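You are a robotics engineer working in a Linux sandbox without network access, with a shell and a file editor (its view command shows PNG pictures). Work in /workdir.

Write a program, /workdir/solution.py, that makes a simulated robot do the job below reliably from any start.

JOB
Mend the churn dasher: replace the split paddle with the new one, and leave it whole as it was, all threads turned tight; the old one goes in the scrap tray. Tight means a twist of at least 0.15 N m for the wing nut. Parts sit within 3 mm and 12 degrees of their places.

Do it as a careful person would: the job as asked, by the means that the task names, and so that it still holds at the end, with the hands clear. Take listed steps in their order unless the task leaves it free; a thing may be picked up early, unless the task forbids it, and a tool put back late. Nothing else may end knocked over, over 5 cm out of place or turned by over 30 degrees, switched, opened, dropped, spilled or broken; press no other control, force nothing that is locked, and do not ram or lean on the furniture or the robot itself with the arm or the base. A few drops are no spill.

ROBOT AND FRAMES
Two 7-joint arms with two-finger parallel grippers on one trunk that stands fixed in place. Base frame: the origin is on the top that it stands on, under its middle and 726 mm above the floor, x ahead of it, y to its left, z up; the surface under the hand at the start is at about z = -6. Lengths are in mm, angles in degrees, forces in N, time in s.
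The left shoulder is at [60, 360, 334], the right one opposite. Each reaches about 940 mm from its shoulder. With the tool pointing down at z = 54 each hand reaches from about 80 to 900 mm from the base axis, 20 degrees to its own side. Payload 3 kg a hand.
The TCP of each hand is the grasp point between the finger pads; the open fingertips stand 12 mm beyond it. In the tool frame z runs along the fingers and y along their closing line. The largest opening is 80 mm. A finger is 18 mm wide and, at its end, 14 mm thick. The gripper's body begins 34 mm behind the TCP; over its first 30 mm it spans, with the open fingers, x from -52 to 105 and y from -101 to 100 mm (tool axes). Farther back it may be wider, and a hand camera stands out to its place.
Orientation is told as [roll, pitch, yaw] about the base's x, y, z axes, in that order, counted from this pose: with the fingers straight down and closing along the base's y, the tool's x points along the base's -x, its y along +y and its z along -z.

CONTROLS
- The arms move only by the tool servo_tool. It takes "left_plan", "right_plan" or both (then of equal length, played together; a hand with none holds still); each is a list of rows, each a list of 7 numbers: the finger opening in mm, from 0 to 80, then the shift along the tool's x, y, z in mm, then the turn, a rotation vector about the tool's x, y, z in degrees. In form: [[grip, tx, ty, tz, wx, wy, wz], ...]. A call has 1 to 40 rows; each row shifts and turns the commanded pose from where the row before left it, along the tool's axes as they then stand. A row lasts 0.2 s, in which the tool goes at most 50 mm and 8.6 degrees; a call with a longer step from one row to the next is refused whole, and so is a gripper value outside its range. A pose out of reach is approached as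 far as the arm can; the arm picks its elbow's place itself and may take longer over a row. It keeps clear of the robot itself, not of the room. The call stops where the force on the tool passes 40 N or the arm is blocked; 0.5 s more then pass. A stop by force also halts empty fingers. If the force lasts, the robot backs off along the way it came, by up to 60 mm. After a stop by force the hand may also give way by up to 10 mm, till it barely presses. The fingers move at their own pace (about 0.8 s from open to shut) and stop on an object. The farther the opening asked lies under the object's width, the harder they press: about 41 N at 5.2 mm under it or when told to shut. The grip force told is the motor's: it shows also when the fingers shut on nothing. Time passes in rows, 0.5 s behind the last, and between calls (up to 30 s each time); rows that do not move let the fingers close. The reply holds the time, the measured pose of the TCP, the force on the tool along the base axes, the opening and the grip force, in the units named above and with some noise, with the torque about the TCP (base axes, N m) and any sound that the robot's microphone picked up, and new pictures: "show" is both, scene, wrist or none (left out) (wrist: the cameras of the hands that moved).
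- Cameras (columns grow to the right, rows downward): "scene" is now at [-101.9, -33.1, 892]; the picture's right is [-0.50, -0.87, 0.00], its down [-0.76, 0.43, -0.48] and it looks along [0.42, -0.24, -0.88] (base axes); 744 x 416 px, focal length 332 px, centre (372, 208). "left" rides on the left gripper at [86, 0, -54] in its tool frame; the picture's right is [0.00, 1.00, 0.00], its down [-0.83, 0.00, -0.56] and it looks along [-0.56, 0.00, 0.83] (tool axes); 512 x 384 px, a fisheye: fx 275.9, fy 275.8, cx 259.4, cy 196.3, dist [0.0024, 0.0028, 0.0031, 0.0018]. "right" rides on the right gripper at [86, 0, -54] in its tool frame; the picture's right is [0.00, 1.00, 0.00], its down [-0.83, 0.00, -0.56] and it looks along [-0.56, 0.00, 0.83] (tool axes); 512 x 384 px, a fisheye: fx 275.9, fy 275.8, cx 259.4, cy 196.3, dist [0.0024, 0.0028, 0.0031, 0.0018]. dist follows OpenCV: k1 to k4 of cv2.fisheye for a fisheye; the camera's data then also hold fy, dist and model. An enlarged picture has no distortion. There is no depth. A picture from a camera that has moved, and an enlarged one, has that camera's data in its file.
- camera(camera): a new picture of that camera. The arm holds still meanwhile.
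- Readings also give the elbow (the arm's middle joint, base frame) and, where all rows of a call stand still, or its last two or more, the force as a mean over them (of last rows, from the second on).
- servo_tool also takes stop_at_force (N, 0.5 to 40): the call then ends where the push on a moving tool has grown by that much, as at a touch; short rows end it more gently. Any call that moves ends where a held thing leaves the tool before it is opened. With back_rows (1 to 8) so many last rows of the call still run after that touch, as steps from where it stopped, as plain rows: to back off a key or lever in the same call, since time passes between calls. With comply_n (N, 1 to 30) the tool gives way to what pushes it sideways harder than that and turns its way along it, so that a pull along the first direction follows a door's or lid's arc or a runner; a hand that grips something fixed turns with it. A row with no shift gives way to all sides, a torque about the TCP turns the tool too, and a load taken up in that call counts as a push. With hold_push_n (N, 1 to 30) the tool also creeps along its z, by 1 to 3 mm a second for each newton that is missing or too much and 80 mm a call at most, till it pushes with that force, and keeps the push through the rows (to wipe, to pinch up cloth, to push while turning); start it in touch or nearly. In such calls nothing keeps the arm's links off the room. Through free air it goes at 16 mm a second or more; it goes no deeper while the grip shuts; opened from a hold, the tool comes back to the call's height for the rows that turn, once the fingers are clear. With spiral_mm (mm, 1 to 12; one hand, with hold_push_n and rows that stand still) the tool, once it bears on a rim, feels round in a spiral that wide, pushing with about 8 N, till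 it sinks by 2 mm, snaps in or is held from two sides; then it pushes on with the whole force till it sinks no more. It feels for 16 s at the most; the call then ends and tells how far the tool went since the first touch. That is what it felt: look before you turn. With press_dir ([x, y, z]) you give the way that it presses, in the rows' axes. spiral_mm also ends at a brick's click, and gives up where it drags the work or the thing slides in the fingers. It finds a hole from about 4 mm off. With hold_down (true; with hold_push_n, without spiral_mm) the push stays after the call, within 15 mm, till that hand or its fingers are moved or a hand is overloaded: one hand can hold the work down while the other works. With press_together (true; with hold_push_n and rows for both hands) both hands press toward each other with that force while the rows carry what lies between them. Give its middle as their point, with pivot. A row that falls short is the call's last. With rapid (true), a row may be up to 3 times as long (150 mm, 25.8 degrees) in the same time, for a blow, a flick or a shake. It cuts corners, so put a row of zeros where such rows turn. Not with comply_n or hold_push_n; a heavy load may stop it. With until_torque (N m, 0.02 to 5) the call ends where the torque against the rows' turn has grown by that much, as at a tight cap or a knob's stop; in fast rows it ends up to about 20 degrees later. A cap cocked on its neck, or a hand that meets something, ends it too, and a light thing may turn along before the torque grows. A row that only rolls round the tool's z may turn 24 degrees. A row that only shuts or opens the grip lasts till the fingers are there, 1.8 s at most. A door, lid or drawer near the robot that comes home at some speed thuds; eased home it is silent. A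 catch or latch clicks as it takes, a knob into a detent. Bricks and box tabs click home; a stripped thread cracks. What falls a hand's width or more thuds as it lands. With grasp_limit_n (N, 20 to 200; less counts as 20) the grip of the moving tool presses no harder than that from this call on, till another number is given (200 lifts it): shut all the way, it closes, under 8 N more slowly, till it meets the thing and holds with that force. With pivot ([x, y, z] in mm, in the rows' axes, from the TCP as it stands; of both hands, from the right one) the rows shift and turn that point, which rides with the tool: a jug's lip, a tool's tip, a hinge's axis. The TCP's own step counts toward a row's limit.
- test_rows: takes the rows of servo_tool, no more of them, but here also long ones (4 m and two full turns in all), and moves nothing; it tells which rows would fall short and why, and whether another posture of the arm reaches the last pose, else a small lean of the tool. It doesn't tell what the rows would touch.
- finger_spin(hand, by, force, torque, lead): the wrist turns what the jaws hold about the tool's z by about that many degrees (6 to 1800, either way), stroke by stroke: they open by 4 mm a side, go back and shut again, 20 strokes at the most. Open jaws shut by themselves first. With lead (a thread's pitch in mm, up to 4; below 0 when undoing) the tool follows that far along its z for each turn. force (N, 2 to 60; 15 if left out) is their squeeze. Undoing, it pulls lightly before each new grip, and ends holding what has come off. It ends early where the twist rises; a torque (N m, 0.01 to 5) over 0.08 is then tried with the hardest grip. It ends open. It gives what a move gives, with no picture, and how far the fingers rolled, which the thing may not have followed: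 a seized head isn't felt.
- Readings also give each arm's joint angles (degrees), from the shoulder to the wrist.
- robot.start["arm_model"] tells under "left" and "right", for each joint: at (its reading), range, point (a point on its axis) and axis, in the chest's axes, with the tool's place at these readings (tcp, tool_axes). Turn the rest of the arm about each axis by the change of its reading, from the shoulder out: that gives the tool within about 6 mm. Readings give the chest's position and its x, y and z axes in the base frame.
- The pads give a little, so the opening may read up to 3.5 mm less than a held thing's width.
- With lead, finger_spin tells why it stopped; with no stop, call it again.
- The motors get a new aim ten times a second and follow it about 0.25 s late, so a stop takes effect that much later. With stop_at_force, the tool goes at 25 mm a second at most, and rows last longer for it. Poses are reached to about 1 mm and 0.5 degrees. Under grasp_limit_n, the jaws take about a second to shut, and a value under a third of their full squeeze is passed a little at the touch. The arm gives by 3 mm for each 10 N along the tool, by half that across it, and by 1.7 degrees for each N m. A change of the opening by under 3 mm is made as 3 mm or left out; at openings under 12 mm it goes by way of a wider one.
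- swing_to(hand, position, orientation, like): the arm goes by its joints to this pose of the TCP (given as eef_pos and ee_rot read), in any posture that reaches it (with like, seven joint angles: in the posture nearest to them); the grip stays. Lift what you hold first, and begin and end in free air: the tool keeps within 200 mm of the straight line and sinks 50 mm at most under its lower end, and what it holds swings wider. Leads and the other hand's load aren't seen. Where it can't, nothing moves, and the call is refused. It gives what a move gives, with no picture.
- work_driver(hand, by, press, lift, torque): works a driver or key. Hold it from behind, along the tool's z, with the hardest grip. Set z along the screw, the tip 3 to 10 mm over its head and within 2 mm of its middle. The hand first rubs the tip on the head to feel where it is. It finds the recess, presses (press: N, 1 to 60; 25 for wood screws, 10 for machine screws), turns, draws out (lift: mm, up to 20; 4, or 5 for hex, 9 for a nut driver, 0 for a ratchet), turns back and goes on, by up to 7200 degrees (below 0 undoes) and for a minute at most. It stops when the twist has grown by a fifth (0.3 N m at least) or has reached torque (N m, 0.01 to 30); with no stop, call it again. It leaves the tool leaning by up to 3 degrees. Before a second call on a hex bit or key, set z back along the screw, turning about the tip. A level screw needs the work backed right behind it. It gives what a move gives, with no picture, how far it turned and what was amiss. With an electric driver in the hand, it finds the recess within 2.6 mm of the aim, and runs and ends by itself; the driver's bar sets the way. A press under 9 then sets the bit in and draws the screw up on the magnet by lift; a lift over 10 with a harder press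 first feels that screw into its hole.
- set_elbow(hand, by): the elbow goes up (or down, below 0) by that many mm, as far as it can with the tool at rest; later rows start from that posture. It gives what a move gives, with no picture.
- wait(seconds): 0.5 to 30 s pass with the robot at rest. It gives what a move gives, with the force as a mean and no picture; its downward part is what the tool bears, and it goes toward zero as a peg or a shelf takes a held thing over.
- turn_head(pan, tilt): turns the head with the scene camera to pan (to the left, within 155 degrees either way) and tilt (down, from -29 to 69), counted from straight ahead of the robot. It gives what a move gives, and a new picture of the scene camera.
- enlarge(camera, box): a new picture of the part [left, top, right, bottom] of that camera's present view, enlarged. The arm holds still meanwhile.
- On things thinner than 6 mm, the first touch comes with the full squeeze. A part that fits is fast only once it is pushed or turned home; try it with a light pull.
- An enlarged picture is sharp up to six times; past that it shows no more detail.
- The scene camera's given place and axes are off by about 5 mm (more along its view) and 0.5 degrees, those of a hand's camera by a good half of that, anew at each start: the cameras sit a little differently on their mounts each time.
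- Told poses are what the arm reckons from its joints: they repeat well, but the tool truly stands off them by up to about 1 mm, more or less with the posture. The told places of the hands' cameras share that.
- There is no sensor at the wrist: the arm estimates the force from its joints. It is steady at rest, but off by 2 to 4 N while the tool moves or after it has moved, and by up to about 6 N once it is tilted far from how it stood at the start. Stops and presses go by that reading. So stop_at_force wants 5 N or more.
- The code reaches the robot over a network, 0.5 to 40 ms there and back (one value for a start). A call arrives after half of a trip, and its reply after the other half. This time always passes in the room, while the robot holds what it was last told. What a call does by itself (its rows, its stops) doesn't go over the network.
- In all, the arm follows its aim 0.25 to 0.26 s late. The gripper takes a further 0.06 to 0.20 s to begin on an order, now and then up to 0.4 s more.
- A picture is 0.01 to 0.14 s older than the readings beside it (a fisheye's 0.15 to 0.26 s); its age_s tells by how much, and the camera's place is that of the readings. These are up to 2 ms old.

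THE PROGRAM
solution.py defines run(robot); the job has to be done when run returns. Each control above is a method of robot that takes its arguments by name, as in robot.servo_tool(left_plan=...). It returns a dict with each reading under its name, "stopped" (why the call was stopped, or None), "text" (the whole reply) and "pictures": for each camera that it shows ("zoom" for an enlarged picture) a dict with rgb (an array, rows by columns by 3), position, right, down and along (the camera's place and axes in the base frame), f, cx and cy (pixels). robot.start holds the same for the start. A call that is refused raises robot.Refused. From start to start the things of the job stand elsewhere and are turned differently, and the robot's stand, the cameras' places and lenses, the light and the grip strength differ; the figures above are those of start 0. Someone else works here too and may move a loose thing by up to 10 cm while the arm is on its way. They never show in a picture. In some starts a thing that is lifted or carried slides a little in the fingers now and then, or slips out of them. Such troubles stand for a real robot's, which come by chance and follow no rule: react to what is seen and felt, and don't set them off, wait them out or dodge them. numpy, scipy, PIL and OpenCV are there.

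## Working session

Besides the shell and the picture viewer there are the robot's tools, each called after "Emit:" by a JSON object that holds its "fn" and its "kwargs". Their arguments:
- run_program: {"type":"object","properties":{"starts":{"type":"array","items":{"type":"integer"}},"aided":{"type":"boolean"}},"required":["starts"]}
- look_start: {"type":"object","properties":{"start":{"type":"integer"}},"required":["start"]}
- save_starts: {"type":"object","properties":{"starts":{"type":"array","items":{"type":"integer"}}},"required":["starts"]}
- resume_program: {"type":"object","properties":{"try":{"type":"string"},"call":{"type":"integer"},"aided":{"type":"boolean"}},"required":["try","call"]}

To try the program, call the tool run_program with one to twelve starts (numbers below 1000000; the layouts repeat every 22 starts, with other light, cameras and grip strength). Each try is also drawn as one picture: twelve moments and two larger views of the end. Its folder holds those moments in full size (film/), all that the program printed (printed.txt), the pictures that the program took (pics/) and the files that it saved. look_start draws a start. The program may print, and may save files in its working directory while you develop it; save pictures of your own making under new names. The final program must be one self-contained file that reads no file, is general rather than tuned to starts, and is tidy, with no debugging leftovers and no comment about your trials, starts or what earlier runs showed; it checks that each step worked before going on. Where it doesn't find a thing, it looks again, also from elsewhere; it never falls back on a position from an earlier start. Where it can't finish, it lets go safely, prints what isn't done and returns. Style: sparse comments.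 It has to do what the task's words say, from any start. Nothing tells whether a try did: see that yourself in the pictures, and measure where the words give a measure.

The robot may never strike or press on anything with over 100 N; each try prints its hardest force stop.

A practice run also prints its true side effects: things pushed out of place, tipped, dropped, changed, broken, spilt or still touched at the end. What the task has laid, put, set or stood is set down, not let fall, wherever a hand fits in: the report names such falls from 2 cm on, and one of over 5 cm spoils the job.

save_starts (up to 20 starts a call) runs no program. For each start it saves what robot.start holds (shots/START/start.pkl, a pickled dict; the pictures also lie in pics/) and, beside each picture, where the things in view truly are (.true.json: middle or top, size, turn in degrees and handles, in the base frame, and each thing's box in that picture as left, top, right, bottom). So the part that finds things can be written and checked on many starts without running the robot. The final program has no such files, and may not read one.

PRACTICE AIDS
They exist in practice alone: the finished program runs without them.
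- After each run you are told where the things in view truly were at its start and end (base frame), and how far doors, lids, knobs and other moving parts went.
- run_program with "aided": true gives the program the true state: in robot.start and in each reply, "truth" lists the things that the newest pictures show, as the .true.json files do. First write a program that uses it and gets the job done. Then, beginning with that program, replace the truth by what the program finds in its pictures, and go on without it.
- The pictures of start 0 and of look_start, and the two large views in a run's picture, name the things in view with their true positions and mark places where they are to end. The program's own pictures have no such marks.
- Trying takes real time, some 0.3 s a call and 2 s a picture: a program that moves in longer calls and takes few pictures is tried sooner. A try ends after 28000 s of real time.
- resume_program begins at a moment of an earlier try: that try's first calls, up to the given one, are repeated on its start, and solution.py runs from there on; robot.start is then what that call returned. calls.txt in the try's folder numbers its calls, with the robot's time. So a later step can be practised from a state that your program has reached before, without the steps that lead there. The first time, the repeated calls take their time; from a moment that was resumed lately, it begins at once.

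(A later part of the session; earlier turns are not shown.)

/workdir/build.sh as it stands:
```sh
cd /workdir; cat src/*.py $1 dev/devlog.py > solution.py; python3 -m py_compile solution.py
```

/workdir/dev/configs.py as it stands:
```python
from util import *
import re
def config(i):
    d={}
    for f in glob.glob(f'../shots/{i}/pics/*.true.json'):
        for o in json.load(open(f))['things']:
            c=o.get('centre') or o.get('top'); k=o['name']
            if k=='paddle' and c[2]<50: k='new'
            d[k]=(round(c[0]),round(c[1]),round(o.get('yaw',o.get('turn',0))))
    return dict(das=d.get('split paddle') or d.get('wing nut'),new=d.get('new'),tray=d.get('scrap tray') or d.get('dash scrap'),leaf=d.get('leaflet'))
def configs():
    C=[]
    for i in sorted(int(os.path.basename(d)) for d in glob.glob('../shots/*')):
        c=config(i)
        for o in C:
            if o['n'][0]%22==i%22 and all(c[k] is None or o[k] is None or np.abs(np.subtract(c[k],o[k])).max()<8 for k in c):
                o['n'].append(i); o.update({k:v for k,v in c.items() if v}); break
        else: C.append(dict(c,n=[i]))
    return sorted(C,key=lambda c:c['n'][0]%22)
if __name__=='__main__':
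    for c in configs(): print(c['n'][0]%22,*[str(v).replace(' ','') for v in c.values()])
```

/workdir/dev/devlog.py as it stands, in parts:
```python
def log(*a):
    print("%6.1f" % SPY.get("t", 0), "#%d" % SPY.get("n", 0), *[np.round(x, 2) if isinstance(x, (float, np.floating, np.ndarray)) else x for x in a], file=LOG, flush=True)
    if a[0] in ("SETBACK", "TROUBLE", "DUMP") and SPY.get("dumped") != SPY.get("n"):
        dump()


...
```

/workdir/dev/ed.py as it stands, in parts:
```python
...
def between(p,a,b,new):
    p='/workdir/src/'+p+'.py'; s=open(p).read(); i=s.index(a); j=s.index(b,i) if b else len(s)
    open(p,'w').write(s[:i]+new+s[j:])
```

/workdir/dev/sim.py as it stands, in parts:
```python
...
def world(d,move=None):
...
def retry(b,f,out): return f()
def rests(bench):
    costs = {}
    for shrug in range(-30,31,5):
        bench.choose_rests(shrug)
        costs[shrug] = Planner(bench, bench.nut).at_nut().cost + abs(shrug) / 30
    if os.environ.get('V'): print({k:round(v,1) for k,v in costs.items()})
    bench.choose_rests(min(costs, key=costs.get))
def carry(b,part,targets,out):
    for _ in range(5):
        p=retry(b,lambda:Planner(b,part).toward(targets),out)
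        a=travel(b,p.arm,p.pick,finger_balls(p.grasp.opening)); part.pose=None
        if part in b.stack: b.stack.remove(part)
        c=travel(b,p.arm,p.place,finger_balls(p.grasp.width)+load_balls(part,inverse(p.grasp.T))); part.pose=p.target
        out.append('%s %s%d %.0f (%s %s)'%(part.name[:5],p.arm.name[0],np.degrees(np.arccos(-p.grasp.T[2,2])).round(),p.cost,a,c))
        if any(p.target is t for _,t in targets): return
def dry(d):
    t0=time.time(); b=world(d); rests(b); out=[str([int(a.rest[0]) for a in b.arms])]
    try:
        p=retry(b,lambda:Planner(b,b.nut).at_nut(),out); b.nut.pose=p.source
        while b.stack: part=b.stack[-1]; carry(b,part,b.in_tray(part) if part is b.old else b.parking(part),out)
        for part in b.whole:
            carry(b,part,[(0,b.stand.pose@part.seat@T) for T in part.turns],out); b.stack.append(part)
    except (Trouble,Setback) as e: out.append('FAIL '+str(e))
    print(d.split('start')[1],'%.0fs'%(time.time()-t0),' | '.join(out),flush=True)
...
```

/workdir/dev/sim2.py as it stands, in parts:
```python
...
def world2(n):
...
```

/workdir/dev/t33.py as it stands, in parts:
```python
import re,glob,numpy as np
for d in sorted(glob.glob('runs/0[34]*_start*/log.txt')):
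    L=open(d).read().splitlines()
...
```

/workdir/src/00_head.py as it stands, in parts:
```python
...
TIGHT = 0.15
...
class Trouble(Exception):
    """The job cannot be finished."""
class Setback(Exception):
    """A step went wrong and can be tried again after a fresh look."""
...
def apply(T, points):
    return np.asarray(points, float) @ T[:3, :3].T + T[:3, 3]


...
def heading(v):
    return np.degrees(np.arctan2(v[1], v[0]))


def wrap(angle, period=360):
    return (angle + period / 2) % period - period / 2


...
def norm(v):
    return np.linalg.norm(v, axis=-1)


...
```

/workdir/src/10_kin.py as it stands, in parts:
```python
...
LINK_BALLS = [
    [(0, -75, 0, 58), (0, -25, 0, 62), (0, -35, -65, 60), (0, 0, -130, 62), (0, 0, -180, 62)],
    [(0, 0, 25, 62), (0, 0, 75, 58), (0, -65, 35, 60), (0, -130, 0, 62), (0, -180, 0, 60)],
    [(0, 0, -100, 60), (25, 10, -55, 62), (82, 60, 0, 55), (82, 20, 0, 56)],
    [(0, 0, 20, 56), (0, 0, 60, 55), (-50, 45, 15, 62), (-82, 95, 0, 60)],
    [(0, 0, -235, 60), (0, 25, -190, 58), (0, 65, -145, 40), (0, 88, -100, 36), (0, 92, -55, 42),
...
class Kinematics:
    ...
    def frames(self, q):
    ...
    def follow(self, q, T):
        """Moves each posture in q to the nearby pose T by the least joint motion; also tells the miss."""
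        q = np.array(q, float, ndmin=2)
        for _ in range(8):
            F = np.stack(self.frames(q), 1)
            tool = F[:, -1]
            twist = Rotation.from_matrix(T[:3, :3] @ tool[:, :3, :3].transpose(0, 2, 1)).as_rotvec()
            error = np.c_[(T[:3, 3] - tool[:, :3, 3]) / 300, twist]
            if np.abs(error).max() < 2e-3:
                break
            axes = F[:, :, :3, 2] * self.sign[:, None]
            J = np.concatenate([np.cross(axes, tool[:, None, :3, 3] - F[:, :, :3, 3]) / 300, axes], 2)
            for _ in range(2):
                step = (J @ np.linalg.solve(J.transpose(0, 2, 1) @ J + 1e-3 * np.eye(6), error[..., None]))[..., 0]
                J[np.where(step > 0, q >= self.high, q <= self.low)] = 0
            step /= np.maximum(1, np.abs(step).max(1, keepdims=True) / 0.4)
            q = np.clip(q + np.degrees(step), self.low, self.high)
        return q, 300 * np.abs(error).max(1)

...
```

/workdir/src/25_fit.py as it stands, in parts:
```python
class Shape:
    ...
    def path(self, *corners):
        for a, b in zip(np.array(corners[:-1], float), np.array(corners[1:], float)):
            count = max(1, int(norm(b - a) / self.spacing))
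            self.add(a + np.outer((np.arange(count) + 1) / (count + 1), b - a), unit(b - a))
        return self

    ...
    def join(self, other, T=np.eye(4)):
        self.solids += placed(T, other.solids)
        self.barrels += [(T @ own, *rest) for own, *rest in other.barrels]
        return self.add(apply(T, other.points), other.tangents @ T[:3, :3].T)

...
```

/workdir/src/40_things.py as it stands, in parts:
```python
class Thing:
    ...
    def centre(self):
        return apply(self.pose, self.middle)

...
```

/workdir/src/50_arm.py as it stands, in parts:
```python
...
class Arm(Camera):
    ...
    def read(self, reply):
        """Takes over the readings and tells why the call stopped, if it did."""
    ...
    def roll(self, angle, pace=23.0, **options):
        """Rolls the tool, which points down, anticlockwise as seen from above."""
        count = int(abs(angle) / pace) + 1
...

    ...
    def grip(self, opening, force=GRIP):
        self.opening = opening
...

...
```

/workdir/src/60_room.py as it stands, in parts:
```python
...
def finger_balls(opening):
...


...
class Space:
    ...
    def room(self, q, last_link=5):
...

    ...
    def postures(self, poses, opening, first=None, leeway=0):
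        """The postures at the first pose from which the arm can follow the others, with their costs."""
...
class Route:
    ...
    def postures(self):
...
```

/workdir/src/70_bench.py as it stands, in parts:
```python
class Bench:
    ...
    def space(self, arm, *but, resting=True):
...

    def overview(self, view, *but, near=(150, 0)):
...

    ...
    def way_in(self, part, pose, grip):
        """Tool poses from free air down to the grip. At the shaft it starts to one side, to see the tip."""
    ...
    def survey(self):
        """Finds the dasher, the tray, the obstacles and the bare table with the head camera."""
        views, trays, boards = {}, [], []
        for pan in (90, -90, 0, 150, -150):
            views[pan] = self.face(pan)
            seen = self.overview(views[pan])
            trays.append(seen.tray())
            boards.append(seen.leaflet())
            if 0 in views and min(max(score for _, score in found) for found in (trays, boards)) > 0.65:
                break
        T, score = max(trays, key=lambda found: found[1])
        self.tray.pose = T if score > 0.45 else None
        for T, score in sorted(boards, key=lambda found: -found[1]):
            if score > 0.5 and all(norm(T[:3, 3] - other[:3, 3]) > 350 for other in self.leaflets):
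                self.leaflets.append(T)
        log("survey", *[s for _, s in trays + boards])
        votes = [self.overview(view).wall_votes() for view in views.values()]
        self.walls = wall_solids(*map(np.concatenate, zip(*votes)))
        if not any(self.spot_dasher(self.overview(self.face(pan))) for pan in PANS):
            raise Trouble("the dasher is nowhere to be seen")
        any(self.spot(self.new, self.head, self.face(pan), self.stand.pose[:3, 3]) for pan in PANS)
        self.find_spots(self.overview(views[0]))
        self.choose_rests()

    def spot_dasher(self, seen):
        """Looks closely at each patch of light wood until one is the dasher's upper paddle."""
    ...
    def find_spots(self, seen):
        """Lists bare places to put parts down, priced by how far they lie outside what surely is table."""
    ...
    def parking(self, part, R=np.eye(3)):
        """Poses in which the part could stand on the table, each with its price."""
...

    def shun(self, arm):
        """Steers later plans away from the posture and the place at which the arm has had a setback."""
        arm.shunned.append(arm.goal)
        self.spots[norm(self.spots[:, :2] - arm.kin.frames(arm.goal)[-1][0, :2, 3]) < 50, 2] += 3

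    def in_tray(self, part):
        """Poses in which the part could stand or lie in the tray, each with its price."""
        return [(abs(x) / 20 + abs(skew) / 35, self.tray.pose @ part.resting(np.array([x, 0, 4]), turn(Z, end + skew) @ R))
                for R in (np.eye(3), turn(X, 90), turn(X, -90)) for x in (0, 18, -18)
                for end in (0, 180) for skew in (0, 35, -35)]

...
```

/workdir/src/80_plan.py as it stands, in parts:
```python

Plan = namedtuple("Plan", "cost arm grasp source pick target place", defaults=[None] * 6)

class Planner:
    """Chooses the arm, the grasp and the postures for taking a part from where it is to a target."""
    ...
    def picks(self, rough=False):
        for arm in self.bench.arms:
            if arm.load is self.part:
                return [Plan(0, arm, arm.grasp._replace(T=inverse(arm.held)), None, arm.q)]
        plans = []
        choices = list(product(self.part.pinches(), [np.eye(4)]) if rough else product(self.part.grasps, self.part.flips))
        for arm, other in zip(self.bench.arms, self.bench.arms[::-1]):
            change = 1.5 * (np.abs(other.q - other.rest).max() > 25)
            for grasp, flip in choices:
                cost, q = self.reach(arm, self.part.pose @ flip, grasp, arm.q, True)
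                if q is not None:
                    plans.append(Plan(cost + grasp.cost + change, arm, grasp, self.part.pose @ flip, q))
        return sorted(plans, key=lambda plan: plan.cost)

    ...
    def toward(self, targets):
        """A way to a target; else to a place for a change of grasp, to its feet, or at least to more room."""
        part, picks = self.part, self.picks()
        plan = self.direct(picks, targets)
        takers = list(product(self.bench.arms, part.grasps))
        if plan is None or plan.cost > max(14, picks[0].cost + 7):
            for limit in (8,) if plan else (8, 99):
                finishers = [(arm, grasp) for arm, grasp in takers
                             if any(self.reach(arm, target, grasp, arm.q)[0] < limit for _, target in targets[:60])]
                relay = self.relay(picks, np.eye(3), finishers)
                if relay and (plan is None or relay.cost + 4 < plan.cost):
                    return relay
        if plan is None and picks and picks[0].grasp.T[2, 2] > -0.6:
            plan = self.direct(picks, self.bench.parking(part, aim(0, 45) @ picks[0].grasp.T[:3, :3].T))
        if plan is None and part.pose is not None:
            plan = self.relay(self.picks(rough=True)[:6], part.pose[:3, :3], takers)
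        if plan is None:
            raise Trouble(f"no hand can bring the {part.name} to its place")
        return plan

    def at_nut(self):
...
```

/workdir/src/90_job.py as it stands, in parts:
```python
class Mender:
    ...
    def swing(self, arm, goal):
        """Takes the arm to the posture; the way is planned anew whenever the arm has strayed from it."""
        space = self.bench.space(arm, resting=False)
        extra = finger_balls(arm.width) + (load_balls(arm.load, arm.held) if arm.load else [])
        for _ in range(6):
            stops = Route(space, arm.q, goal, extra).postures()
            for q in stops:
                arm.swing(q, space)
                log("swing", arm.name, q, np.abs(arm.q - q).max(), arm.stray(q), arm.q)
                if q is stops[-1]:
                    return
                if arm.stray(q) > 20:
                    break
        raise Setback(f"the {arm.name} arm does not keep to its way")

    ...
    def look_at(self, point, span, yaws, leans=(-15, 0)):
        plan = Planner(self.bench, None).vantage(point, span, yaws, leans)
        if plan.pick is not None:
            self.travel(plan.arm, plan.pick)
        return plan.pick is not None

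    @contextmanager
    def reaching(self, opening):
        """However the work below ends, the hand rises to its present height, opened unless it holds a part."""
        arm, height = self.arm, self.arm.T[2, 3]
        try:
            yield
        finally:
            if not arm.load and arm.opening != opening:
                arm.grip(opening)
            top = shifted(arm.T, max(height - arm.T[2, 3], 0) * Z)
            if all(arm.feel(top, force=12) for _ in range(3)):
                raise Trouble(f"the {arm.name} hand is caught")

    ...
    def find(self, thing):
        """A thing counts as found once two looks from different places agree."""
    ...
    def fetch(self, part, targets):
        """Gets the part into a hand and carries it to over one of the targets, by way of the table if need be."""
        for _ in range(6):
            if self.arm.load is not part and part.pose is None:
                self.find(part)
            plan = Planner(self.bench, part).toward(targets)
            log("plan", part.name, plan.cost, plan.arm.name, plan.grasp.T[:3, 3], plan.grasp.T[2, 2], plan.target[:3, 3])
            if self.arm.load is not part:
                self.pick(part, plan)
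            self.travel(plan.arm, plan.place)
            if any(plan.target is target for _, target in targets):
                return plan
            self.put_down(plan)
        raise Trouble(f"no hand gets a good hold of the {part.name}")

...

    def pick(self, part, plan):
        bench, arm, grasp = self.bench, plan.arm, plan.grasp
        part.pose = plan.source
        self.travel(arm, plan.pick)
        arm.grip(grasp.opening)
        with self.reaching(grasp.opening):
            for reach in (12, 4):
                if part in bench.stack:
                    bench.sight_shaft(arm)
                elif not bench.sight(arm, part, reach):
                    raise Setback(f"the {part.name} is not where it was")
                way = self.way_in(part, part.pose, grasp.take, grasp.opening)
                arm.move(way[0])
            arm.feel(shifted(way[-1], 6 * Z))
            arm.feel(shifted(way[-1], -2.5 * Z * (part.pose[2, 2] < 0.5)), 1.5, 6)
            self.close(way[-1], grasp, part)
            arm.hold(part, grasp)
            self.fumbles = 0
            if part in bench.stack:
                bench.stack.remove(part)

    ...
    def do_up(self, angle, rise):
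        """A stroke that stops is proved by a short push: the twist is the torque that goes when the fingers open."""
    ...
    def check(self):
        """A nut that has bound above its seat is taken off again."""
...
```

```bash
cd /workdir && cat runs/04[567]*/log.txt | cut -c1-130
```

```text
   0.0 #2 [-89, 177, 7, -96, -150]
 761.6 #3 STOP servo_tool stopped in row 5 (right hand): the torque grew by the amount asked; the commanded pose is now the measur
 761.6 #3 stop 0.19 -149.4
 768.9 #11 twist [np.float64(0.31), np.float64(0.67)] 0.43
 768.9 #12 [-89, 177, 7, -96, -153]
 772.2 #15 0 0.14 [-89, 177, 7, -96, -153]
 772.9 #17 1 -0.28 [-89, 177, 7, -96, -153]
 773.6 #19 2 -0.01 [-89, 177, 7, -96, -153]
 774.4 #21 3 0.17 [-89, 177, 7, -96, -153]
 775.1 #23 4 0.18 [-89, 177, 7, -96, -153]
 775.8 #25 5 -0.38 [-89, 177, 7, -96, -153]
 776.6 #27 6 -0.36 [-89, 177, 7, -96, -147]
 777.3 #29 7 -0.21 [-89, 177, 7, -96, -137]
 778.0 #31 8 -0.18 [-89, 177, 8, -96, -127]
 778.7 #33 9 0.07 [-89, 177, 8, -96, -116]
 779.5 #35 10 -0.13 [-89, 177, 8, -96, -105]
 780.2 #37 11 -0.11 [-89, 177, 8, -96, -92]
 781.0 #39 12 -0.03 [-89, 177, 8, -96, -82]
 781.7 #40 cpu 0.61
   0.0 #2 [87, -34, 3, -101, -153]
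 667.7 #3 STOP servo_tool stopped in row 13 (right hand): the torque grew by the amount asked; the commanded pose is now the measu
 667.7 #3 stop 0.2 -73.1
 675.3 #11 twist [np.float64(0.34), np.float64(0.48)] 0.34
 675.3 #12 [86, -36, 0, -107, 125]
 677.4 #15 0 0.14 [86, -36, -1, -107, 125]
 678.2 #17 1 -0.02 [86, -36, 0, -106, 126]
 679.0 #19 2 0.07 [86, -36, 0, -106, 126]
 679.9 #21 3 0.1 [86, -36, 0, -106, 127]
 680.6 #23 4 0.0 [86, -36, 0, -105, 127]
 681.4 #25 5 -0.2 [86, -36, 1, -105, 127]
 682.2 #27 6 -0.15 [87, -35, 1, -104, 132]
 683.0 #29 7 -0.23 [87, -35, 2, -103, 143]
 683.8 #31 8 -0.04 [87, -34, 3, -102, 153]
 684.5 #33 9 0.06 [87, -34, 3, -102, 163]
 685.3 #35 10 0.0 [87, -34, 4, -101, 173]
 686.1 #37 11 -0.14 [87, -34, 4, -100, -177]
 686.9 #39 12 -0.06 [87, -34, 4, -100, -167]
 687.7 #41 13 0.1 [87, -34, 4, -100, -157]
 694.1 #47 0.15
 694.1 #47 cpu 0.64
   0.0 #2 [87, -34, 3, -101, -153]
 667.7 #3 STOP servo_tool stopped in row 12 (right hand): the torque grew by the amount asked; the commanded pose is now the measu
 667.7 #3 stop 0.25 -5.8
 673.5 #7 stroke [86, -35, 1, -105, 133]
 674.7 #8 STOP servo_tool stopped in row 3 (right hand): the torque grew by the amount asked; the commanded pose is now the measur
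 674.7 #8 stop 0.17 -164.7
 682.3 #16 twist [np.float64(0.41), np.float64(0.41)] 0.4
 682.3 #17 [86, -37, -1, -108, 114]
 684.5 #20 0 0.14 [86, -37, -1, -108, 114]
 685.2 #22 1 -0.11 [86, -37, -1, -108, 114]
 686.1 #24 2 -0.11 [86, -37, -1, -107, 115]
 686.9 #26 3 0.06 [86, -36, -1, -107, 115]
 687.7 #28 4 0.2 [86, -36, -1, -107, 115]
 688.7 #30 5 0.0 [86, -36, -1, -107, 115]
 689.8 #31 cpu 0.57
```

```bash
cd /workdir && sed -e "s/^    print(d\[5:-8\].*/    print(d[5:-8],'drag',w(e['brass'][0]-c['brass'][0]),[(k[:3],*[int(e[k][i]-a[k][i]) for i in (1,2,3)]) for k in('spacer','upper','brass','wing') if k in e and k in a])/" dev/t33.py > dev/t43.py; python3 dev/t43.py
```

```text
030_start1 drag -1 [('spa', 0, 0, 0), ('upp', 0, 0, 0), ('bra', 0, 0, 0), ('win', 0, 0, 0)]
030_start3 drag 0 [('spa', 0, 0, 0), ('upp', 1, 0, 0), ('bra', 1, 0, 0), ('win', 0, 0, 0)]
031_start10 drag 0 [('spa', -1, -1, 0), ('upp', 0, -1, 1), ('bra', 0, -1, 1), ('win', 0, 0, 1)]
031_start2 drag -14 [('spa', 0, -1, 0), ('upp', 0, 0, 0), ('bra', 0, -1, 0), ('win', 0, 0, 0)]
031_start4 drag 0 [('spa', 1, 0, 0), ('upp', 1, 0, 0), ('bra', 0, 0, 0), ('win', 0, 0, 0)]
031_start5 drag -15 [('spa', 0, 0, 0), ('upp', 0, 0, 0), ('bra', 0, 0, 0), ('win', 0, 0, 0)]
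031_start8 drag 0 [('spa', 0, 0, 0), ('upp', 0, 0, 0), ('bra', 0, 0, 0), ('win', 0, 0, 0)]
031_start9 drag -13 [('spa', 0, 0, 1), ('upp', 0, 0, 0), ('bra', 0, 0, 0), ('win', 0, 0, 0)]
032_start18 drag -14 [('spa', 0, -1, 1), ('upp', 0, 0, 0), ('bra', 0, 0, 0), ('win', 0, 0, 0)]
034_start107 drag -18 [('spa', 0, -1, 0), ('upp', 0, 0, 0), ('bra', 0, -1, 0), ('win', 0, 0, -1)]
034_start11 drag -18 [('spa', 0, 0, 1), ('upp', 0, 0, 0), ('bra', 0, 0, 0), ('win', 0, 0, 0)]
034_start122 drag -14 [('spa', 0, 0, 0), ('upp', 0, 0, 0), ('bra', 1, 0, 0), ('win', 0, 0, 0)]
034_start21 drag -16 [('spa', 0, 0, 0), ('upp', 0, 0, 0), ('bra', 1, -1, 0), ('win', 0, 0, 0)]
034_start28 drag -16 [('spa', 0, 1, 0), ('upp', 0, 0, 1), ('bra', 0, 0, 0), ('win', 0, 0, 0)]
041_start121 drag -24 [('spa', 0, 0, 0), ('upp', 0, 0, 0), ('bra', 0, 1, 0), ('win', 0, 0, 0)]
041_start14 drag -21 [('spa', 0, 0, 0), ('upp', 0, 0, 0), ('bra', 1, 0, 0), ('win', 0, 0, -1)]
041_start140 drag -1 [('spa', 1, 0, 0), ('upp', 0, 0, 0), ('bra', 0, 0, 0), ('win', 0, 0, 0)]
041_start16 drag -23 [('spa', 1, 0, 0), ('upp', 0, 0, 0), ('bra', 1, -1, 0), ('win', 0, 0, 0)]
041_start162 drag -1 [('spa', 1, -1, 0), ('upp', 0, 0, 0), ('bra', 0, -1, 0), ('win', 0, 0, 0)]
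041_start19 drag -28 [('spa', 0, 0, 0), ('upp', 0, 0, 0), ('bra', -1, -1, 0), ('win', 0, 0, 0)]
041_start7 drag -23 [('spa', 0, -1, 1), ('upp', 0, 0, 0), ('bra', 0, 0, 0), ('win', 0, 0, 0)]Traceback (most recent call last):
  File "/workdir/dev/t43.py", line 7, in <module>
    i0=[i for i,l in enumerate(L) if 'at nut' in l][0]; i1=[i for i,l in enumerate(L) if 'plan brass' in l][0]; i2=[i for i,l in enumerate(L) if ' twist' in l]
       ~~~~~~~~~~~~~~~~~~~~~~~~~~~~~~~~~~~~~~~~~~~~^^^
IndexError: list index out of range
```

```bash
cd /workdir && python3 - <<'E'
import sys; sys.path.insert(0,'dev'); from ed import *
between('90_job','    def do_up(self','    def check(self','''    def do_up(self, angle, rise):
        """A stroke that stops is proved by two short pushes: the twist is the torque that goes as the fingers open."""
        arm, end = self.arm, heading(self.arm.T[:3, 0]) + angle
        while arm.roll(angle, 23.0 if rise > 2 else 10.0, until_torque=4 * TIGHT):
            angle = wrap(end - heading(arm.T[:3, 0]) + 90) - 80
            log("stop", arm.moment[2], angle)
            if angle > 2:
                break
            loaded = []
            for _ in range(2):
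                arm.roll(-5)
                loaded.append(arm.moment[2])
            arm.grip(30)
            twist = np.mean(loaded) - arm.twist()
            log("twist", np.mean(loaded), twist)
            self.tight = twist > 2 * TIGHT
            if self.tight:
                break
            arm.grip(0)
        return self.tight

''')
E
sed -i "s/for d in sorted(glob.glob('runs\/0\[34\]\*_start\*\/log.txt')):/for d in sorted(glob.glob('runs\/%s*_start*\/log.txt'%__import__('sys').argv[1])):/" dev/t33.py
sh build.sh; cd dev; (python3 sim2.py 0 2 3 6 8 15 17 18 21 140 160 114 120 122 > /tmp/a.txt 2>&1 &) ; python3 sim2.py 1 4 5 7 9 10 11 12 13 14 16 19 107 20; sleep 20; cat /tmp/a.txt
```

```text
1 20s [24, 24] | wing  r0 5 (3/61 2/64) | brass r45 6 (2/108 2/57) | upper r40 6 (3/73 3/79) | space r45 7 (2/68 3/82) | split l40 11 (r2+3/105 4/92) | new p r0 14 (r3+3/97 2/212) | space r45 5 (4/187 2/45) | upper r40 4 (2/76 2/72) | brass r45 4 (2/62 2/61) | wing  r0 4 (2/88 3/64)
4 20s [24, 68] | wing  l0 12 (3/115 2/43) | brass l45 7 (3/60 2/89) | upper l45 7 (3/85 2/65) | space l45 8 (2/51 3/99) | split l45 8 (4/101 3/58) | new p l25 7 (1/22 2/48) | space l45 6 (3/98 3/77) | upper l45 4 (1/32 1/27) | brass l45 5 (2/59 2/45) | wing  l0 10 (2/62 4/115)
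5 27s [24, 24] | wing  r0 4 (2/83 2/48) | brass r45 4 (2/97 2/36) | upper r40 4 (2/49 1/29) | space r45 5 (1/17 2/48) | split r25 8 (2/43 3/111) | new p l25 13 (r3+2/75 2/35) | space l45 5 (2/69 1/38) | upper l40 4 (1/32 2/37) | brass l45 4 (2/52 1/41) | wing  r0 5 (r3+2/81 2/22)
7 18s [24, 24] | wing  r0 5 (2/68 2/54) | brass r45 6 (2/104 5/193) | upper r0 7 (4/150 2/68) | space r45 7 (3/176 2/72) | split r0 13 (2/200 5/186) | new p r0 9 (6/205 2/60) | space r45 6 (1/196 2/64) | upper r0 5 (3/184 2/69) | brass r45 4 (2/80 3/88) | wing  r0 4 (2/140 2/56)
9 18s [24, 24] | wing  r0 4 (2/55 2/30) | brass r45 5 (2/132 2/40) | upper r40 5 (3/68 3/59) | space r45 5 (1/44 2/38) | split r25 9 (3/230 3/269) | new p r25 5 (2/32 2/216) | space r45 5 (3/236 2/42) | upper r40 4 (1/36 3/59) | brass r45 4 (3/69 2/23) | wing  r0 3 (3/136 2/30)
10 22s [24, 24] | wing  l0 5 (3/104 1/41) | brass l45 5 (3/62 2/33) | upper l40 5 (2/49 2/43) | space l45 6 (2/36 2/53) | split l45 7 (2/54 3/84) | new p l25 6 (1/29 3/88) | space l45 5 (2/66 1/40) | upper l40 4 (3/66 2/52) | brass l45 4 (2/52 2/34) | wing  l0 4 (2/60 2/52)
11 24s [24, 24] | wing  r0 4 (2/82 2/25) | brass r45 4 (2/79 2/34) | upper r25 4 (2/40 1/34) | space r45 5 (1/29 2/39) | split r25 7 (2/49 4/132) | new p r0 11 (2/73 2/33) | space r45 4 (2/28 2/59) | upper r25 3 (1/40 1/34) | brass r45 3 (2/40 2/29) | wing  r0 3 (2/77 2/29)
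12 18s [24, 24] | wing  r0 4 (2/69 2/32) | brass r45 5 (3/128 1/42) | upper r45 5 (1/25 2/43) | space r45 5 (1/36 1/40) | split r45 9 (2/68 4/138) | new p r45 6 (4/136 1/31) | space r45 4 (2/62 1/40) | upper r45 3 (1/36 2/43) | brass r45 4 (1/25 1/43) | wing  r0 3 (2/128 2/28)
13 27s [24, 24] | wing  r0 5 (2/87 2/39) | brass r45 5 (3/80 1/43) | upper r40 6 (2/69 2/31) | space r45 7 (1/32 3/99) | split r40 9 (4/154 4/114) | new p r25 5 (1/36 2/55) | space l45 7 (r2+2/77 1/26) | upper l40 5 (2/52 2/46) | brass l45 5 (1/43 2/40) | wing  r0 6 (r3+3/100 2/49)
14 23s [24, 66] | wing  l0 8 (3/109 2/54) | brass l45 8 (3/76 2/66) | upper l45 7 (2/47 2/30) | space l45 7 (1/40 2/27) | split l25 10 (1/37 6/213) | new p r0 11 (r5+2/78 2/188) | space l45 7 (r3+3/93 2/24) | upper l40 4 (2/47 2/41) | brass l45 6 (2/38 1/21) | wing  l0 6 (2/64 3/97)
16 21s [24, 24] | wing  r0 5 (2/78 2/27) | brass r45 5 (2/96 2/36) | upper r25 5 (1/44 2/48) | space r45 6 (1/48 2/55) | split r45 10 (3/69 4/178) | new p l40 7 (r3+2/76 2/35) | space l45 6 (2/89 2/87) | upper r25 5 (r3+3/91 2/40) | brass r45 4 (2/44 2/53) | wing  r0 4 (3/87 2/28)
19 26s [24, 24] | wing  r0 5 (2/72 2/30) | brass r45 5 (3/92 2/39) | upper r40 5 (2/54 2/43) | space r45 5 (2/37 1/44) | split r40 10 (3/73 3/104) | new p l25 9 (r3+2/74 2/41) | space l45 5 (2/81 2/75) | upper l40 5 (3/76 2/63) | brass l45 4 (2/48 1/36) | wing  r0 5 (r3+3/101 2/30)
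107 15s [24, 24] | wing  r0 4 (2/55 2/36) | brass r45 5 (2/132 2/44) | upper r40 5 (2/67 2/59) | space r45 5 (2/36 1/43) | split r45 8 (2/69 4/116) | FAIL no hand can bring the new paddle to its place
20 27s [24, 24] | wing  r0 4 (2/74 3/29) | brass r45 6 (2/96 2/40) | upper r25 5 (1/43 2/40) | space r45 6 (2/34 3/74) | split r25 8 (9/366 2/248) | new p r40 5 (3/93 3/72) | space r45 5 (4/115 3/84) | upper r25 4 (2/36 2/45) | brass r45 4 (2/56 3/65) | wing  r0 4 (3/78 2/34)
0 29s [24, 24] | wing  l0 8 (3/93 4/101) | brass l45 10 (3/178 4/152) | upper l0 8 (2/71 2/58) | space l45 9 (1/80 2/47) | split l25 10 (2/32 2/192) | new p l25 5 (2/148 3/57) | space l45 6 (2/30 2/48) | upper l0 5 (2/76 2/57) | brass r45 7 (r3+3/96 2/48) | wing  l0 9 (r3+4/137 3/81)
/workdir/dev/sim.py:37: RuntimeWarning: invalid value encountered in arccos
  out.append('%s %s%d %.0f (%s %s)'%(part.name[:5],p.arm.name[0],np.degrees(np.arccos(-p.grasp.T[2,2])).round(),p.cost,a,c))
2 EXC ValueError('cannot convert float NaN to integer')
3 18s [82, 24] | wing  l0 5 (3/91 2/38) | brass l45 4 (2/92 2/41) | upper l40 6 (3/70 2/63) | space l45 6 (2/49 1/32) | split l25 7 (1/41 2/172) | new p l25 7 (2/140 1/32) | space l45 4 (1/38 1/30) | upper l40 5 (3/49 3/63) | brass l45 4 (3/81 2/45) | wing  l0 4 (2/96 2/40)
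6 19s [85, 24] | wing  l0 6 (3/93 2/47) | brass l45 8 (1/64 2/65) | upper l25 12 (3/94 3/288) | space l45 10 (2/236 4/150) | split l25 7 (3/124 2/156) | new p l25 10 (3/68 3/228) | space l45 7 (3/118 3/128) | upper r45 8 (r2+3/105 3/58) | brass r45 6 (2/49 2/55) | wing  l0 6 (r3+2/67 2/47)
8 24s [84, 24] | wing  l0 5 (2/83 2/50) | brass l45 6 (2/84 2/61) | upper l0 6 (3/120 2/59) | space l45 9 (1/92 2/59) | split l40 8 (2/62 2/116) | split r25 5 (r3+2/68 1/25) | new p l40 6 (r2+2/81 1/32) | space l45 5 (3/95 3/95) | upper l0 4 (1/96 2/59) | brass l45 5 (3/130 2/54) | wing  l0 4 (1/96 2/50)
15 25s [81, 24] | wing  l0 5 (3/96 2/48) | brass l45 5 (2/96 2/40) | upper l0 5 (2/71 1/36) | space l45 6 (2/100 1/40) | split l25 6 (1/44 2/192) | new p l45 5 (3/164 2/34) | space l45 4 (1/40 1/24) | upper l0 4 (2/84 1/36) | brass l45 4 (2/73 2/44) | wing  l0 6 (2/96 2/65)
17 21s [82, 24] | wing  l0 5 (3/93 2/52) | brass l45 5 (2/104 2/37) | upper l40 6 (2/59 3/64) | space l45 6 (2/51 1/38) | split l25 7 (2/46 2/208) | new p l40 4 (2/184 2/35) | space l45 4 (1/40 1/38) | upper l40 5 (2/47 3/63) | brass l45 4 (2/61 2/41) | wing  l0 6 (2/120 3/69)
18 23s [83, 24] | wing  l0 5 (3/95 2/39) | brass l45 5 (1/56 2/27) | upper l0 6 (2/90 1/27) | space l45 6 (2/100 2/53) | split l45 8 (1/33 2/144) | new p l40 5 (1/26 3/148) | space l45 4 (2/43 1/38) | upper l0 5 (2/88 1/22) | brass l45 4 (2/90 2/32) | wing  l0 4 (2/68 2/47)
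21 18s [24, 87] | wing  l0 6 (2/83 2/29) | brass l45 6 (2/100 1/40) | upper l45 7 (1/40 2/36) | space l45 7 (4/93 1/32) | split l40 14 (4/156 3/141) | new p l40 8 (2/60 3/204) | space l45 5 (3/176 1/31) | upper l45 4 (2/48 2/35) | brass l45 4 (1/28 1/28) | wing  l0 3 (3/94 2/27)
140 52s [4, 24] | wing  r0 16 (r1+2/89 2/80) | brass r45 6 (3/120 3/104) | upper l45 8 (r3+3/101 2/43) | space l45 8 (1/44 2/55) | split r0 29 (r2+2/173 3/112) | new p r0 23 (3/101 1/40) | space r45 6 (1/176 2/84) | upper l45 7 (r2+3/93 2/43) | brass r45 6 (r3+3/82 3/65) | wing  r0 17 (3/152 3/88)
160 EXC TypeError("'NoneType' object is not subscriptable")
114 23s [24, 24] | wing  l0 7 (3/110 1/44) | brass l45 6 (3/63 2/59) | upper l40 7 (2/56 3/37) | space l45 6 (2/42 1/25) | split l25 6 (1/42 3/59) | new p l25 6 (1/17 2/52) | space l45 4 (1/56 1/23) | upper l40 5 (3/64 3/67) | brass l45 4 (1/44 3/64) | wing  l0 5 (3/65 2/45)
120 23s [24, 66] | wing  l0 7 (3/109 2/44) | brass l45 6 (2/45 3/92) | upper l45 6 (2/52 3/73) | space l45 7 (3/55 2/45) | split r25 8 (r2+3/149 3/80) | new p r25 7 (4/204 2/236) | space r45 5 (2/164 1/76) | upper l40 6 (r3+2/86 2/40) | brass l45 4 (2/58 2/42) | wing  l0 7 (3/65 3/96)
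```

```bash
cd /workdir/dev && sed -i 's/np.arccos(-p.grasp.T\[2,2\])/np.arccos(np.clip(-p.grasp.T[2,2],-1,1))/' sim.py && cat > t44.py <<'E'
from sim2 import *
import sim
keep=[]
def w(d):
    b=world2(int(d[5:])); keep.append(b); return b
sim.world=w
dry('start'+sys.argv[1])
b=keep[0]
for t in b.things: print(t.name,t.pose[:3,3].round())
part=b.new
for but in ((),b.whole):
  P=Planner(b,part); P.spaces={a:b.space(a,part,*but) for a in b.arms}
  print([ (round(p.cost,1),p.arm.name,p.grasp.T[:3,3].round()) for p in P.picks()][:5], len(P.picks(True)))
for k,(g,f) in enumerate(product(part.grasps,part.flips)):
        poses=b.way_in(part,part.pose@f,g.take)
        if poses[-1][2,2]>-0.3 or abs(poses[-1][2,1])>0.4: continue
        out=[]
        for arm in b.arms:
            sp=P.spaces[arm]
            balls=np.array(LINK_BALLS[-1]+finger_balls(g.opening),float)
            gaps=sp.gaps(np.array([apply(T,balls[:,:3]) for T in poses]),balls[:,3]).min(0); nb=len(LINK_BALLS[-1])
            q=arm.kin.postures(poses[-1])
            out.append('body %.1f fingers %.1f ik %d room %s ok %d'%(gaps[:nb].min(),gaps[nb:].min(),len(q),len(q) and sp.room(q).max().round(),len(sp.postures(poses,g.opening)[0])))
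        print(g.T[:3,3].round(),round(np.degrees(np.arccos(-g.T[2,2]))),' | '.join(out))
E
python3 t44.py 107; grep -v "truth\|swing" ../runs/034_start107/log.txt | grep -A12 "plan new" | cut -c1-150 | head -50
```

```text
107 15s [24, 24] | wing  r0 4 (2/55 2/36) | brass r45 5 (2/132 2/44) | upper r40 5 (2/67 2/59) | space r45 5 (2/36 1/43) | split r45 8 (2/69 4/116) | FAIL no hand can bring the new paddle to its place
dasher [271. 268.  -5.]
scrap tray [ 264. -321.   -5.]
split paddle [ 275. -307.   -1.]
new paddle [89. 19. -5.]
spacer [320. -53.  -5.]
upper paddle [160.  85.  -5.]
brass collar [241.  29.  -5.]
wing nut [349.  55.  -5.]
[] 0
[(np.float64(5.8), 'right', array([ -0., -18.,  28.])), (np.float64(8.1), 'left', array([ -0., -18.,  28.]))] 0
[ 0.  0. 29.] 0 body -38.0 fingers -12.0 ik 63 room 26.0 ok 0 | body -38.0 fingers -12.0 ik 51 room 26.0 ok 0
[ 0.  0. 29.] 0 body -38.0 fingers -12.0 ik 68 room 26.0 ok 0 | body -38.0 fingers -12.0 ik 54 room 26.0 ok 0
[ 0.  0. 27.] 40 body -22.1 fingers -16.8 ik 39 room 46.0 ok 0 | body -22.1 fingers -16.8 ik 53 room 46.0 ok 0
[ 0.  0. 27.] 40 body -31.2 fingers -16.8 ik 0 room 0 ok 0 | body -31.2 fingers -16.8 ik 41 room 11.0 ok 0
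[ 0.  0. 39.] 0 body -32.6 fingers -12.0 ik 63 room 28.0 ok 0 | body -32.6 fingers -12.0 ik 45 room 28.0 ok 0
[ 0.  0. 39.] 0 body -32.6 fingers -12.0 ik 65 room 28.0 ok 0 | body -32.6 fingers -12.0 ik 50 room 28.0 ok 0
[-27.   0.  28.] 25 body -9.0 fingers -14.1 ik 39 room 54.0 ok 0 | body -9.0 fingers -14.1 ik 59 room 54.0 ok 0
[27. -0. 28.] 25 body -15.8 fingers -0.8 ik 44 room 52.0 ok 0 | body -15.8 fingers -0.8 ik 38 room 1.0 ok 0
[-29.   0.  28.] 45 body 1.2 fingers -10.4 ik 40 room 25.0 ok 0 | body 1.2 fingers -10.4 ik 46 room 25.0 ok 0
[29. -0. 28.] 45 body -10.8 fingers 0.5 ik 0 room 0 ok 0 | body -10.8 fingers 0.5 ik 41 room -3.0 ok 0
[-30.   0.  28.] 0 body -33.0 fingers -13.0 ik 58 room 34.0 ok 0 | body -33.0 fingers -13.0 ik 66 room 34.0 ok 0
[30. -0. 28.] 0 body -33.9 fingers -4.2 ik 76 room 27.0 ok 0 | body -33.9 fingers -4.2 ik 43 room 27.0 ok 0
[-40.   0.  39.] 0 body -23.1 fingers -8.8 ik 54 room 40.0 ok 0 | body -23.1 fingers -8.8 ik 63 room 40.0 ok 0
[40. -0. 39.] 0 body -24.2 fingers 3.7 ik 70 room 30.0 ok 0 | body -24.2 fingers 3.7 ik 40 room 30.0 ok 0
[-41.   0.  37.] 25 body 3.9 fingers -4.5 ik 38 room 70.0 ok 0 | body 3.9 fingers -4.5 ik 62 room 70.0 ok 0
[41. -0. 37.] 25 body -1.9 fingers 7.6 ik 35 room 39.0 ok 0 | body -1.9 fingers 7.6 ik 39 room 2.0 ok 0
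[-42.   0.  32.] 50 body 16.5 fingers -4.6 ik 41 room -3.0 ok 0 | body 16.5 fingers -4.6 ik 41 room -3.0 ok 0
[42. -0. 32.] 50 body 1.7 fingers 11.6 ik 8 room -124.0 ok 0 | body 1.7 fingers 11.6 ik 40 room -124.0 ok 0
[-43.   0.  29.] 68 body -1.9 fingers -4.3 ik 42 room -152.0 ok 0 | body -1.9 fingers -4.3 ik 58 room -152.0 ok 0
[43. -0. 29.] 68 body -1.9 fingers 12.4 ik 41 room -190.0 ok 0 | body -1.9 fingers 12.4 ik 38 room -190.0 ok 0
[-38.   0.  42.] 0 body -22.8 fingers -10.7 ik 52 room 39.0 ok 0 | body -22.8 fingers -10.7 ik 60 room 39.0 ok 0
[38. -0. 42.] 0 body -25.0 fingers 4.7 ik 68 room 30.0 ok 0 | body -25.0 fingers 4.7 ik 41 room 30.0 ok 0
[ 0.  0. 29.] 0 body -27.1 fingers -16.7 ik 70 room 70.0 ok 0 | body -27.1 fingers -16.7 ik 21 room 70.0 ok 0
[ 0.  0. 29.] 0 body -46.5 fingers -27.4 ik 44 room -153.0 ok 0 | body -46.5 fingers -27.4 ik 84 room -153.0 ok 0
[ 0.  0. 29.] 0 body -27.1 fingers -16.7 ik 56 room 70.0 ok 0 | body -27.1 fingers -16.7 ik 40 room 70.0 ok 0
[ 0.  0. 29.] 0 body -46.5 fingers -27.4 ik 43 room -153.0 ok 0 | body -46.5 fingers -27.4 ik 83 room -153.0 ok 0
[-27.   0.  28.] 25 body -10.4 fingers -8.6 ik 37 room 81.0 ok 0 | body -10.4 fingers -8.6 ik 90 room 81.0 ok 0
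[-27.   0.  28.] 25 body -16.9 fingers -9.5 ik 39 room 40.0 ok 0 | body -16.9 fingers -9.5 ik 54 room 40.0 ok 0
[27. -0. 28.] 25 body -1.4 fingers -0.2 ik 61 room 48.0 ok 0 | body -1.4 fingers -0.2 ik 39 room 49.0 ok 0
[27. -0. 28.] 25 body -31.1 fingers -21.3 ik 60 room 16.0 ok 0 | body -31.1 fingers -21.3 ik 37 room -139.0 ok 0
[ -0. -18.  28.] 60 body 7.1 fingers 15.9 ik 42 room 29.0 ok 10 | body 7.1 fingers 15.9 ik 29 room 29.0 ok 24
[-0. 18. 28.] 60 body -59.6 fingers -11.6 ik 28 room -147.0 ok 0 | body -59.6 fingers -11.6 ik 39 room -147.0 ok 0
 340.5 #209 plan new paddle 11.1 right [ -0. -18.  28.] -0.5 [161.82 -21.67  -0.74]
 347.7 #214 sight new paddle 0.84 [5.1  6.81 0.16] -0.08
 349.9 #217 sight new paddle 0.87 [ 0.2   0.06 -0.7 ] 0.02
 355.6 #221 gripped 19.0 [-0.54 -0.44 -0.14]
 361.2 #225 near/far 0.84 0.84
 361.2 #225 held new paddle 0.84 [0.14 1.26 0.18] [-0.32  0.    0.  ]
 366.6 #228 lowered True [-0.89  0.74 -0.27] [-2.8 -2.5 -0.6]
 372.2 #232 sight new paddle 0.87 [-0.21 -0.38  0.36] 0.33
 372.2 #232 plan new paddle 8.44 right [-27.   0.  28.] -0.91 [271.52 267.51  79.26]
 379.8 #238 sight new paddle 0.96 [-0.61 -0.04 -0.13] -0.03
 381.9 #241 sight new paddle 0.95 [ 0.2  -0.09 -0.3 ] -0.03
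 387.6 #245 gripped 8.0 [ 0.11 -0.11  0.3 ]
 404.6 #253 shaft 0.44 [271.81 267.35  -0.74] -94.02 2
 404.6 #253 tip 0.83 [-0.01 -0.    0.  ]
 405.7 #255 near/far 0.87 0.87
 405.7 #255 held new paddle 0.87 [-0.04 -0.11 -0.67] [ 0.    0.24 -0.  ]
 407.6 #257 hover [-0.09  0.4   5.18]
 408.3 #258 hover [-0.09  0.2   2.88]
 409.1 #259 hover [0.21 0.6  1.48]
 411.4 #260 entered 6.22 [ 0.01 -1.2  96.28] [ 0.6 -1.1  0.5]
 418.1 #262 lowered True [ 0.21  0.1  -0.92] [-0.4 -2.8 -0.6]
```

```bash
cd /workdir && python3 - <<'E'
import sys; sys.path.insert(0,'dev'); from ed import *
sub('80_plan',('''"cost arm grasp source pick target place", defaults=[None] * 6)''','''"cost arm grasp source pick part target place", defaults=[None] * 7)'''),
('None, arm.q)]','None, arm.q, self.part)]'),
('self.part.pose @ flip, q))','self.part.pose @ flip, q, self.part))'),
('''                    return relay
''','''                    return relay
            if not finishers:
                return plan
'''),
('''        if plan is None:
            raise Trouble(f"no hand can bring the {part.name} to its place")
        return plan
''','''        return plan

    def make_room(self):
        """A way to take the nearest loose part from beside this one."""
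        bench, part = self.bench, self.part
        loose = [other for other in bench.whole if other not in (part, *bench.stack) and other.pose is not None]
        gaps = {other: norm(other.centre() - part.centre()) for other in loose if part.pose is not None}
        for other in sorted(gaps, key=gaps.get):
            bench.keep_clear(part.centre(), 200)
            plan = gaps[other] < 200 and Planner(bench, other).toward(bench.parking(other))
            if plan:
                return plan
        raise Setback(f"no hand can bring the {part.name} to its place")
'''))
between('70_bench','    def shun(self','    def in_tray','''    def keep_clear(self, point, radius, price=3):
        self.spots[norm(self.spots[:, :2] - point[:2]) < radius, 2] += price

    def shun(self, arm):
        """Steers later plans away from the posture and the place at which the arm has had a setback."""
        arm.shunned.append(arm.goal)
        self.keep_clear(arm.kin.frames(arm.goal)[-1][0, :3, 3], 50)

''')
sub('70_bench',('''        self.find_spots(self.overview(views[0]))
''','''        self.find_spots(self.overview(views[0]))
        if self.new.pose is not None:
            self.keep_clear(self.new.centre(), 150, 1.5)
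'''))
sub('90_job',('''        for _ in range(6):
            if self.arm.load is not part and part.pose is None:
                self.find(part)
            plan = Planner(self.bench, part).toward(targets)
            log("plan", part.name,''','''        for _ in range(8):
            if self.arm.load is not part and part.pose is None:
                self.find(part)
            planner = Planner(self.bench, part)
            plan = planner.toward(targets) or planner.make_room()
            log("plan", plan.part.name,'''),
('''                self.pick(part, plan)
''','''                self.pick(plan)
'''),
('''    def pick(self, part, plan):
        bench, arm, grasp = self.bench, plan.arm, plan.grasp
''','''    def pick(self, plan):
        bench, arm, grasp, part = self.bench, plan.arm, plan.grasp, plan.part
'''))
E
cd dev; python3 - <<'E'
s=open('sim.py').read()
s=s.replace('''def carry(b,part,targets,out):
    for _ in range(5):
        p=retry(b,lambda:Planner(b,part).toward(targets),out)
''','''def carry(b,part0,targets,out):
    for _ in range(8):
        P=Planner(b,part0); p=P.toward(targets) or P.make_room(); part=p.part
''')
s=s.replace("t0=time.time(); b=world(d); rests(b);","t0=time.time(); b=world(d); b.keep_clear(b.new.centre(),150,float(os.environ.get('KC',1.5))); rests(b);")
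open('sim.py','w').write(s)
E
(KC=0 python3 sim2.py 107 2 &  python3 sim2.py 107 6 28; wait)
```

```text
107 24s [24, 24] | wing  r0 4 (2/55 2/36) | brass r45 5 (2/132 2/44) | upper r40 5 (2/67 2/59) | space r45 5 (2/36 1/43) | split r45 8 (2/69 4/116) | upper r0 5 (2/72 2/27) | new p r60 10 (2/132 3/63) | new p r45 6 (2/56 2/75) | space r45 4 (2/54 1/43) | upper r0 4 (2/47 2/29) | brass r45 4 (3/64 2/44) | wing  r0 3 (2/140 2/36)
107 26s [24, 24] | wing  r0 4 (2/55 2/36) | brass r45 5 (2/132 2/44) | upper r40 5 (2/67 3/60) | space r45 6 (1/60 2/46) | split r45 8 (3/76 4/116) | new p r60 11 (2/52 3/130) | new p r45 6 (3/106 3/92) | space r45 4 (3/61 2/47) | upper r40 4 (2/60 2/52) | brass r45 4 (2/68 2/44) | wing  r0 3 (2/140 2/36)
6 20s [85, 24] | wing  l0 8 (3/93 2/47) | brass l45 8 (2/92 2/58) | upper r25 10 (r3+3/102 2/49) | space r45 9 (2/50 2/79) | split l25 8 (r3+2/71 2/156) | new p l25 11 (4/90 3/228) | space r45 8 (r2+3/94 2/60) | upper r25 6 (2/50 2/49) | brass r45 6 (2/69 2/59) | wing  l0 6 (r3+2/70 2/47)
28 EXC TypeError("'NoneType' object is not subscriptable")
2 29s [83, 24] | wing  l0 5 (3/95 2/30) | brass l45 7 (2/101 2/60) | upper l0 7 (4/120 2/68) | space l45 8 (2/132 2/39) | split l40 8 (2/36 3/71) | split r0 9 (r4+4/149 4/178) | new p l45 7 (r3+3/95 4/66) | space l45 5 (3/56 2/37) | upper l0 5 (1/148 2/68) | brass l0 6 (2/75 2/77) | wing  l0 4 (2/48 2/30)
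```

```bash
cd /workdir && sh build.sh && python3 -c "import ast;ast.parse(open('solution.py').read())"
```

```text
(no output)
```

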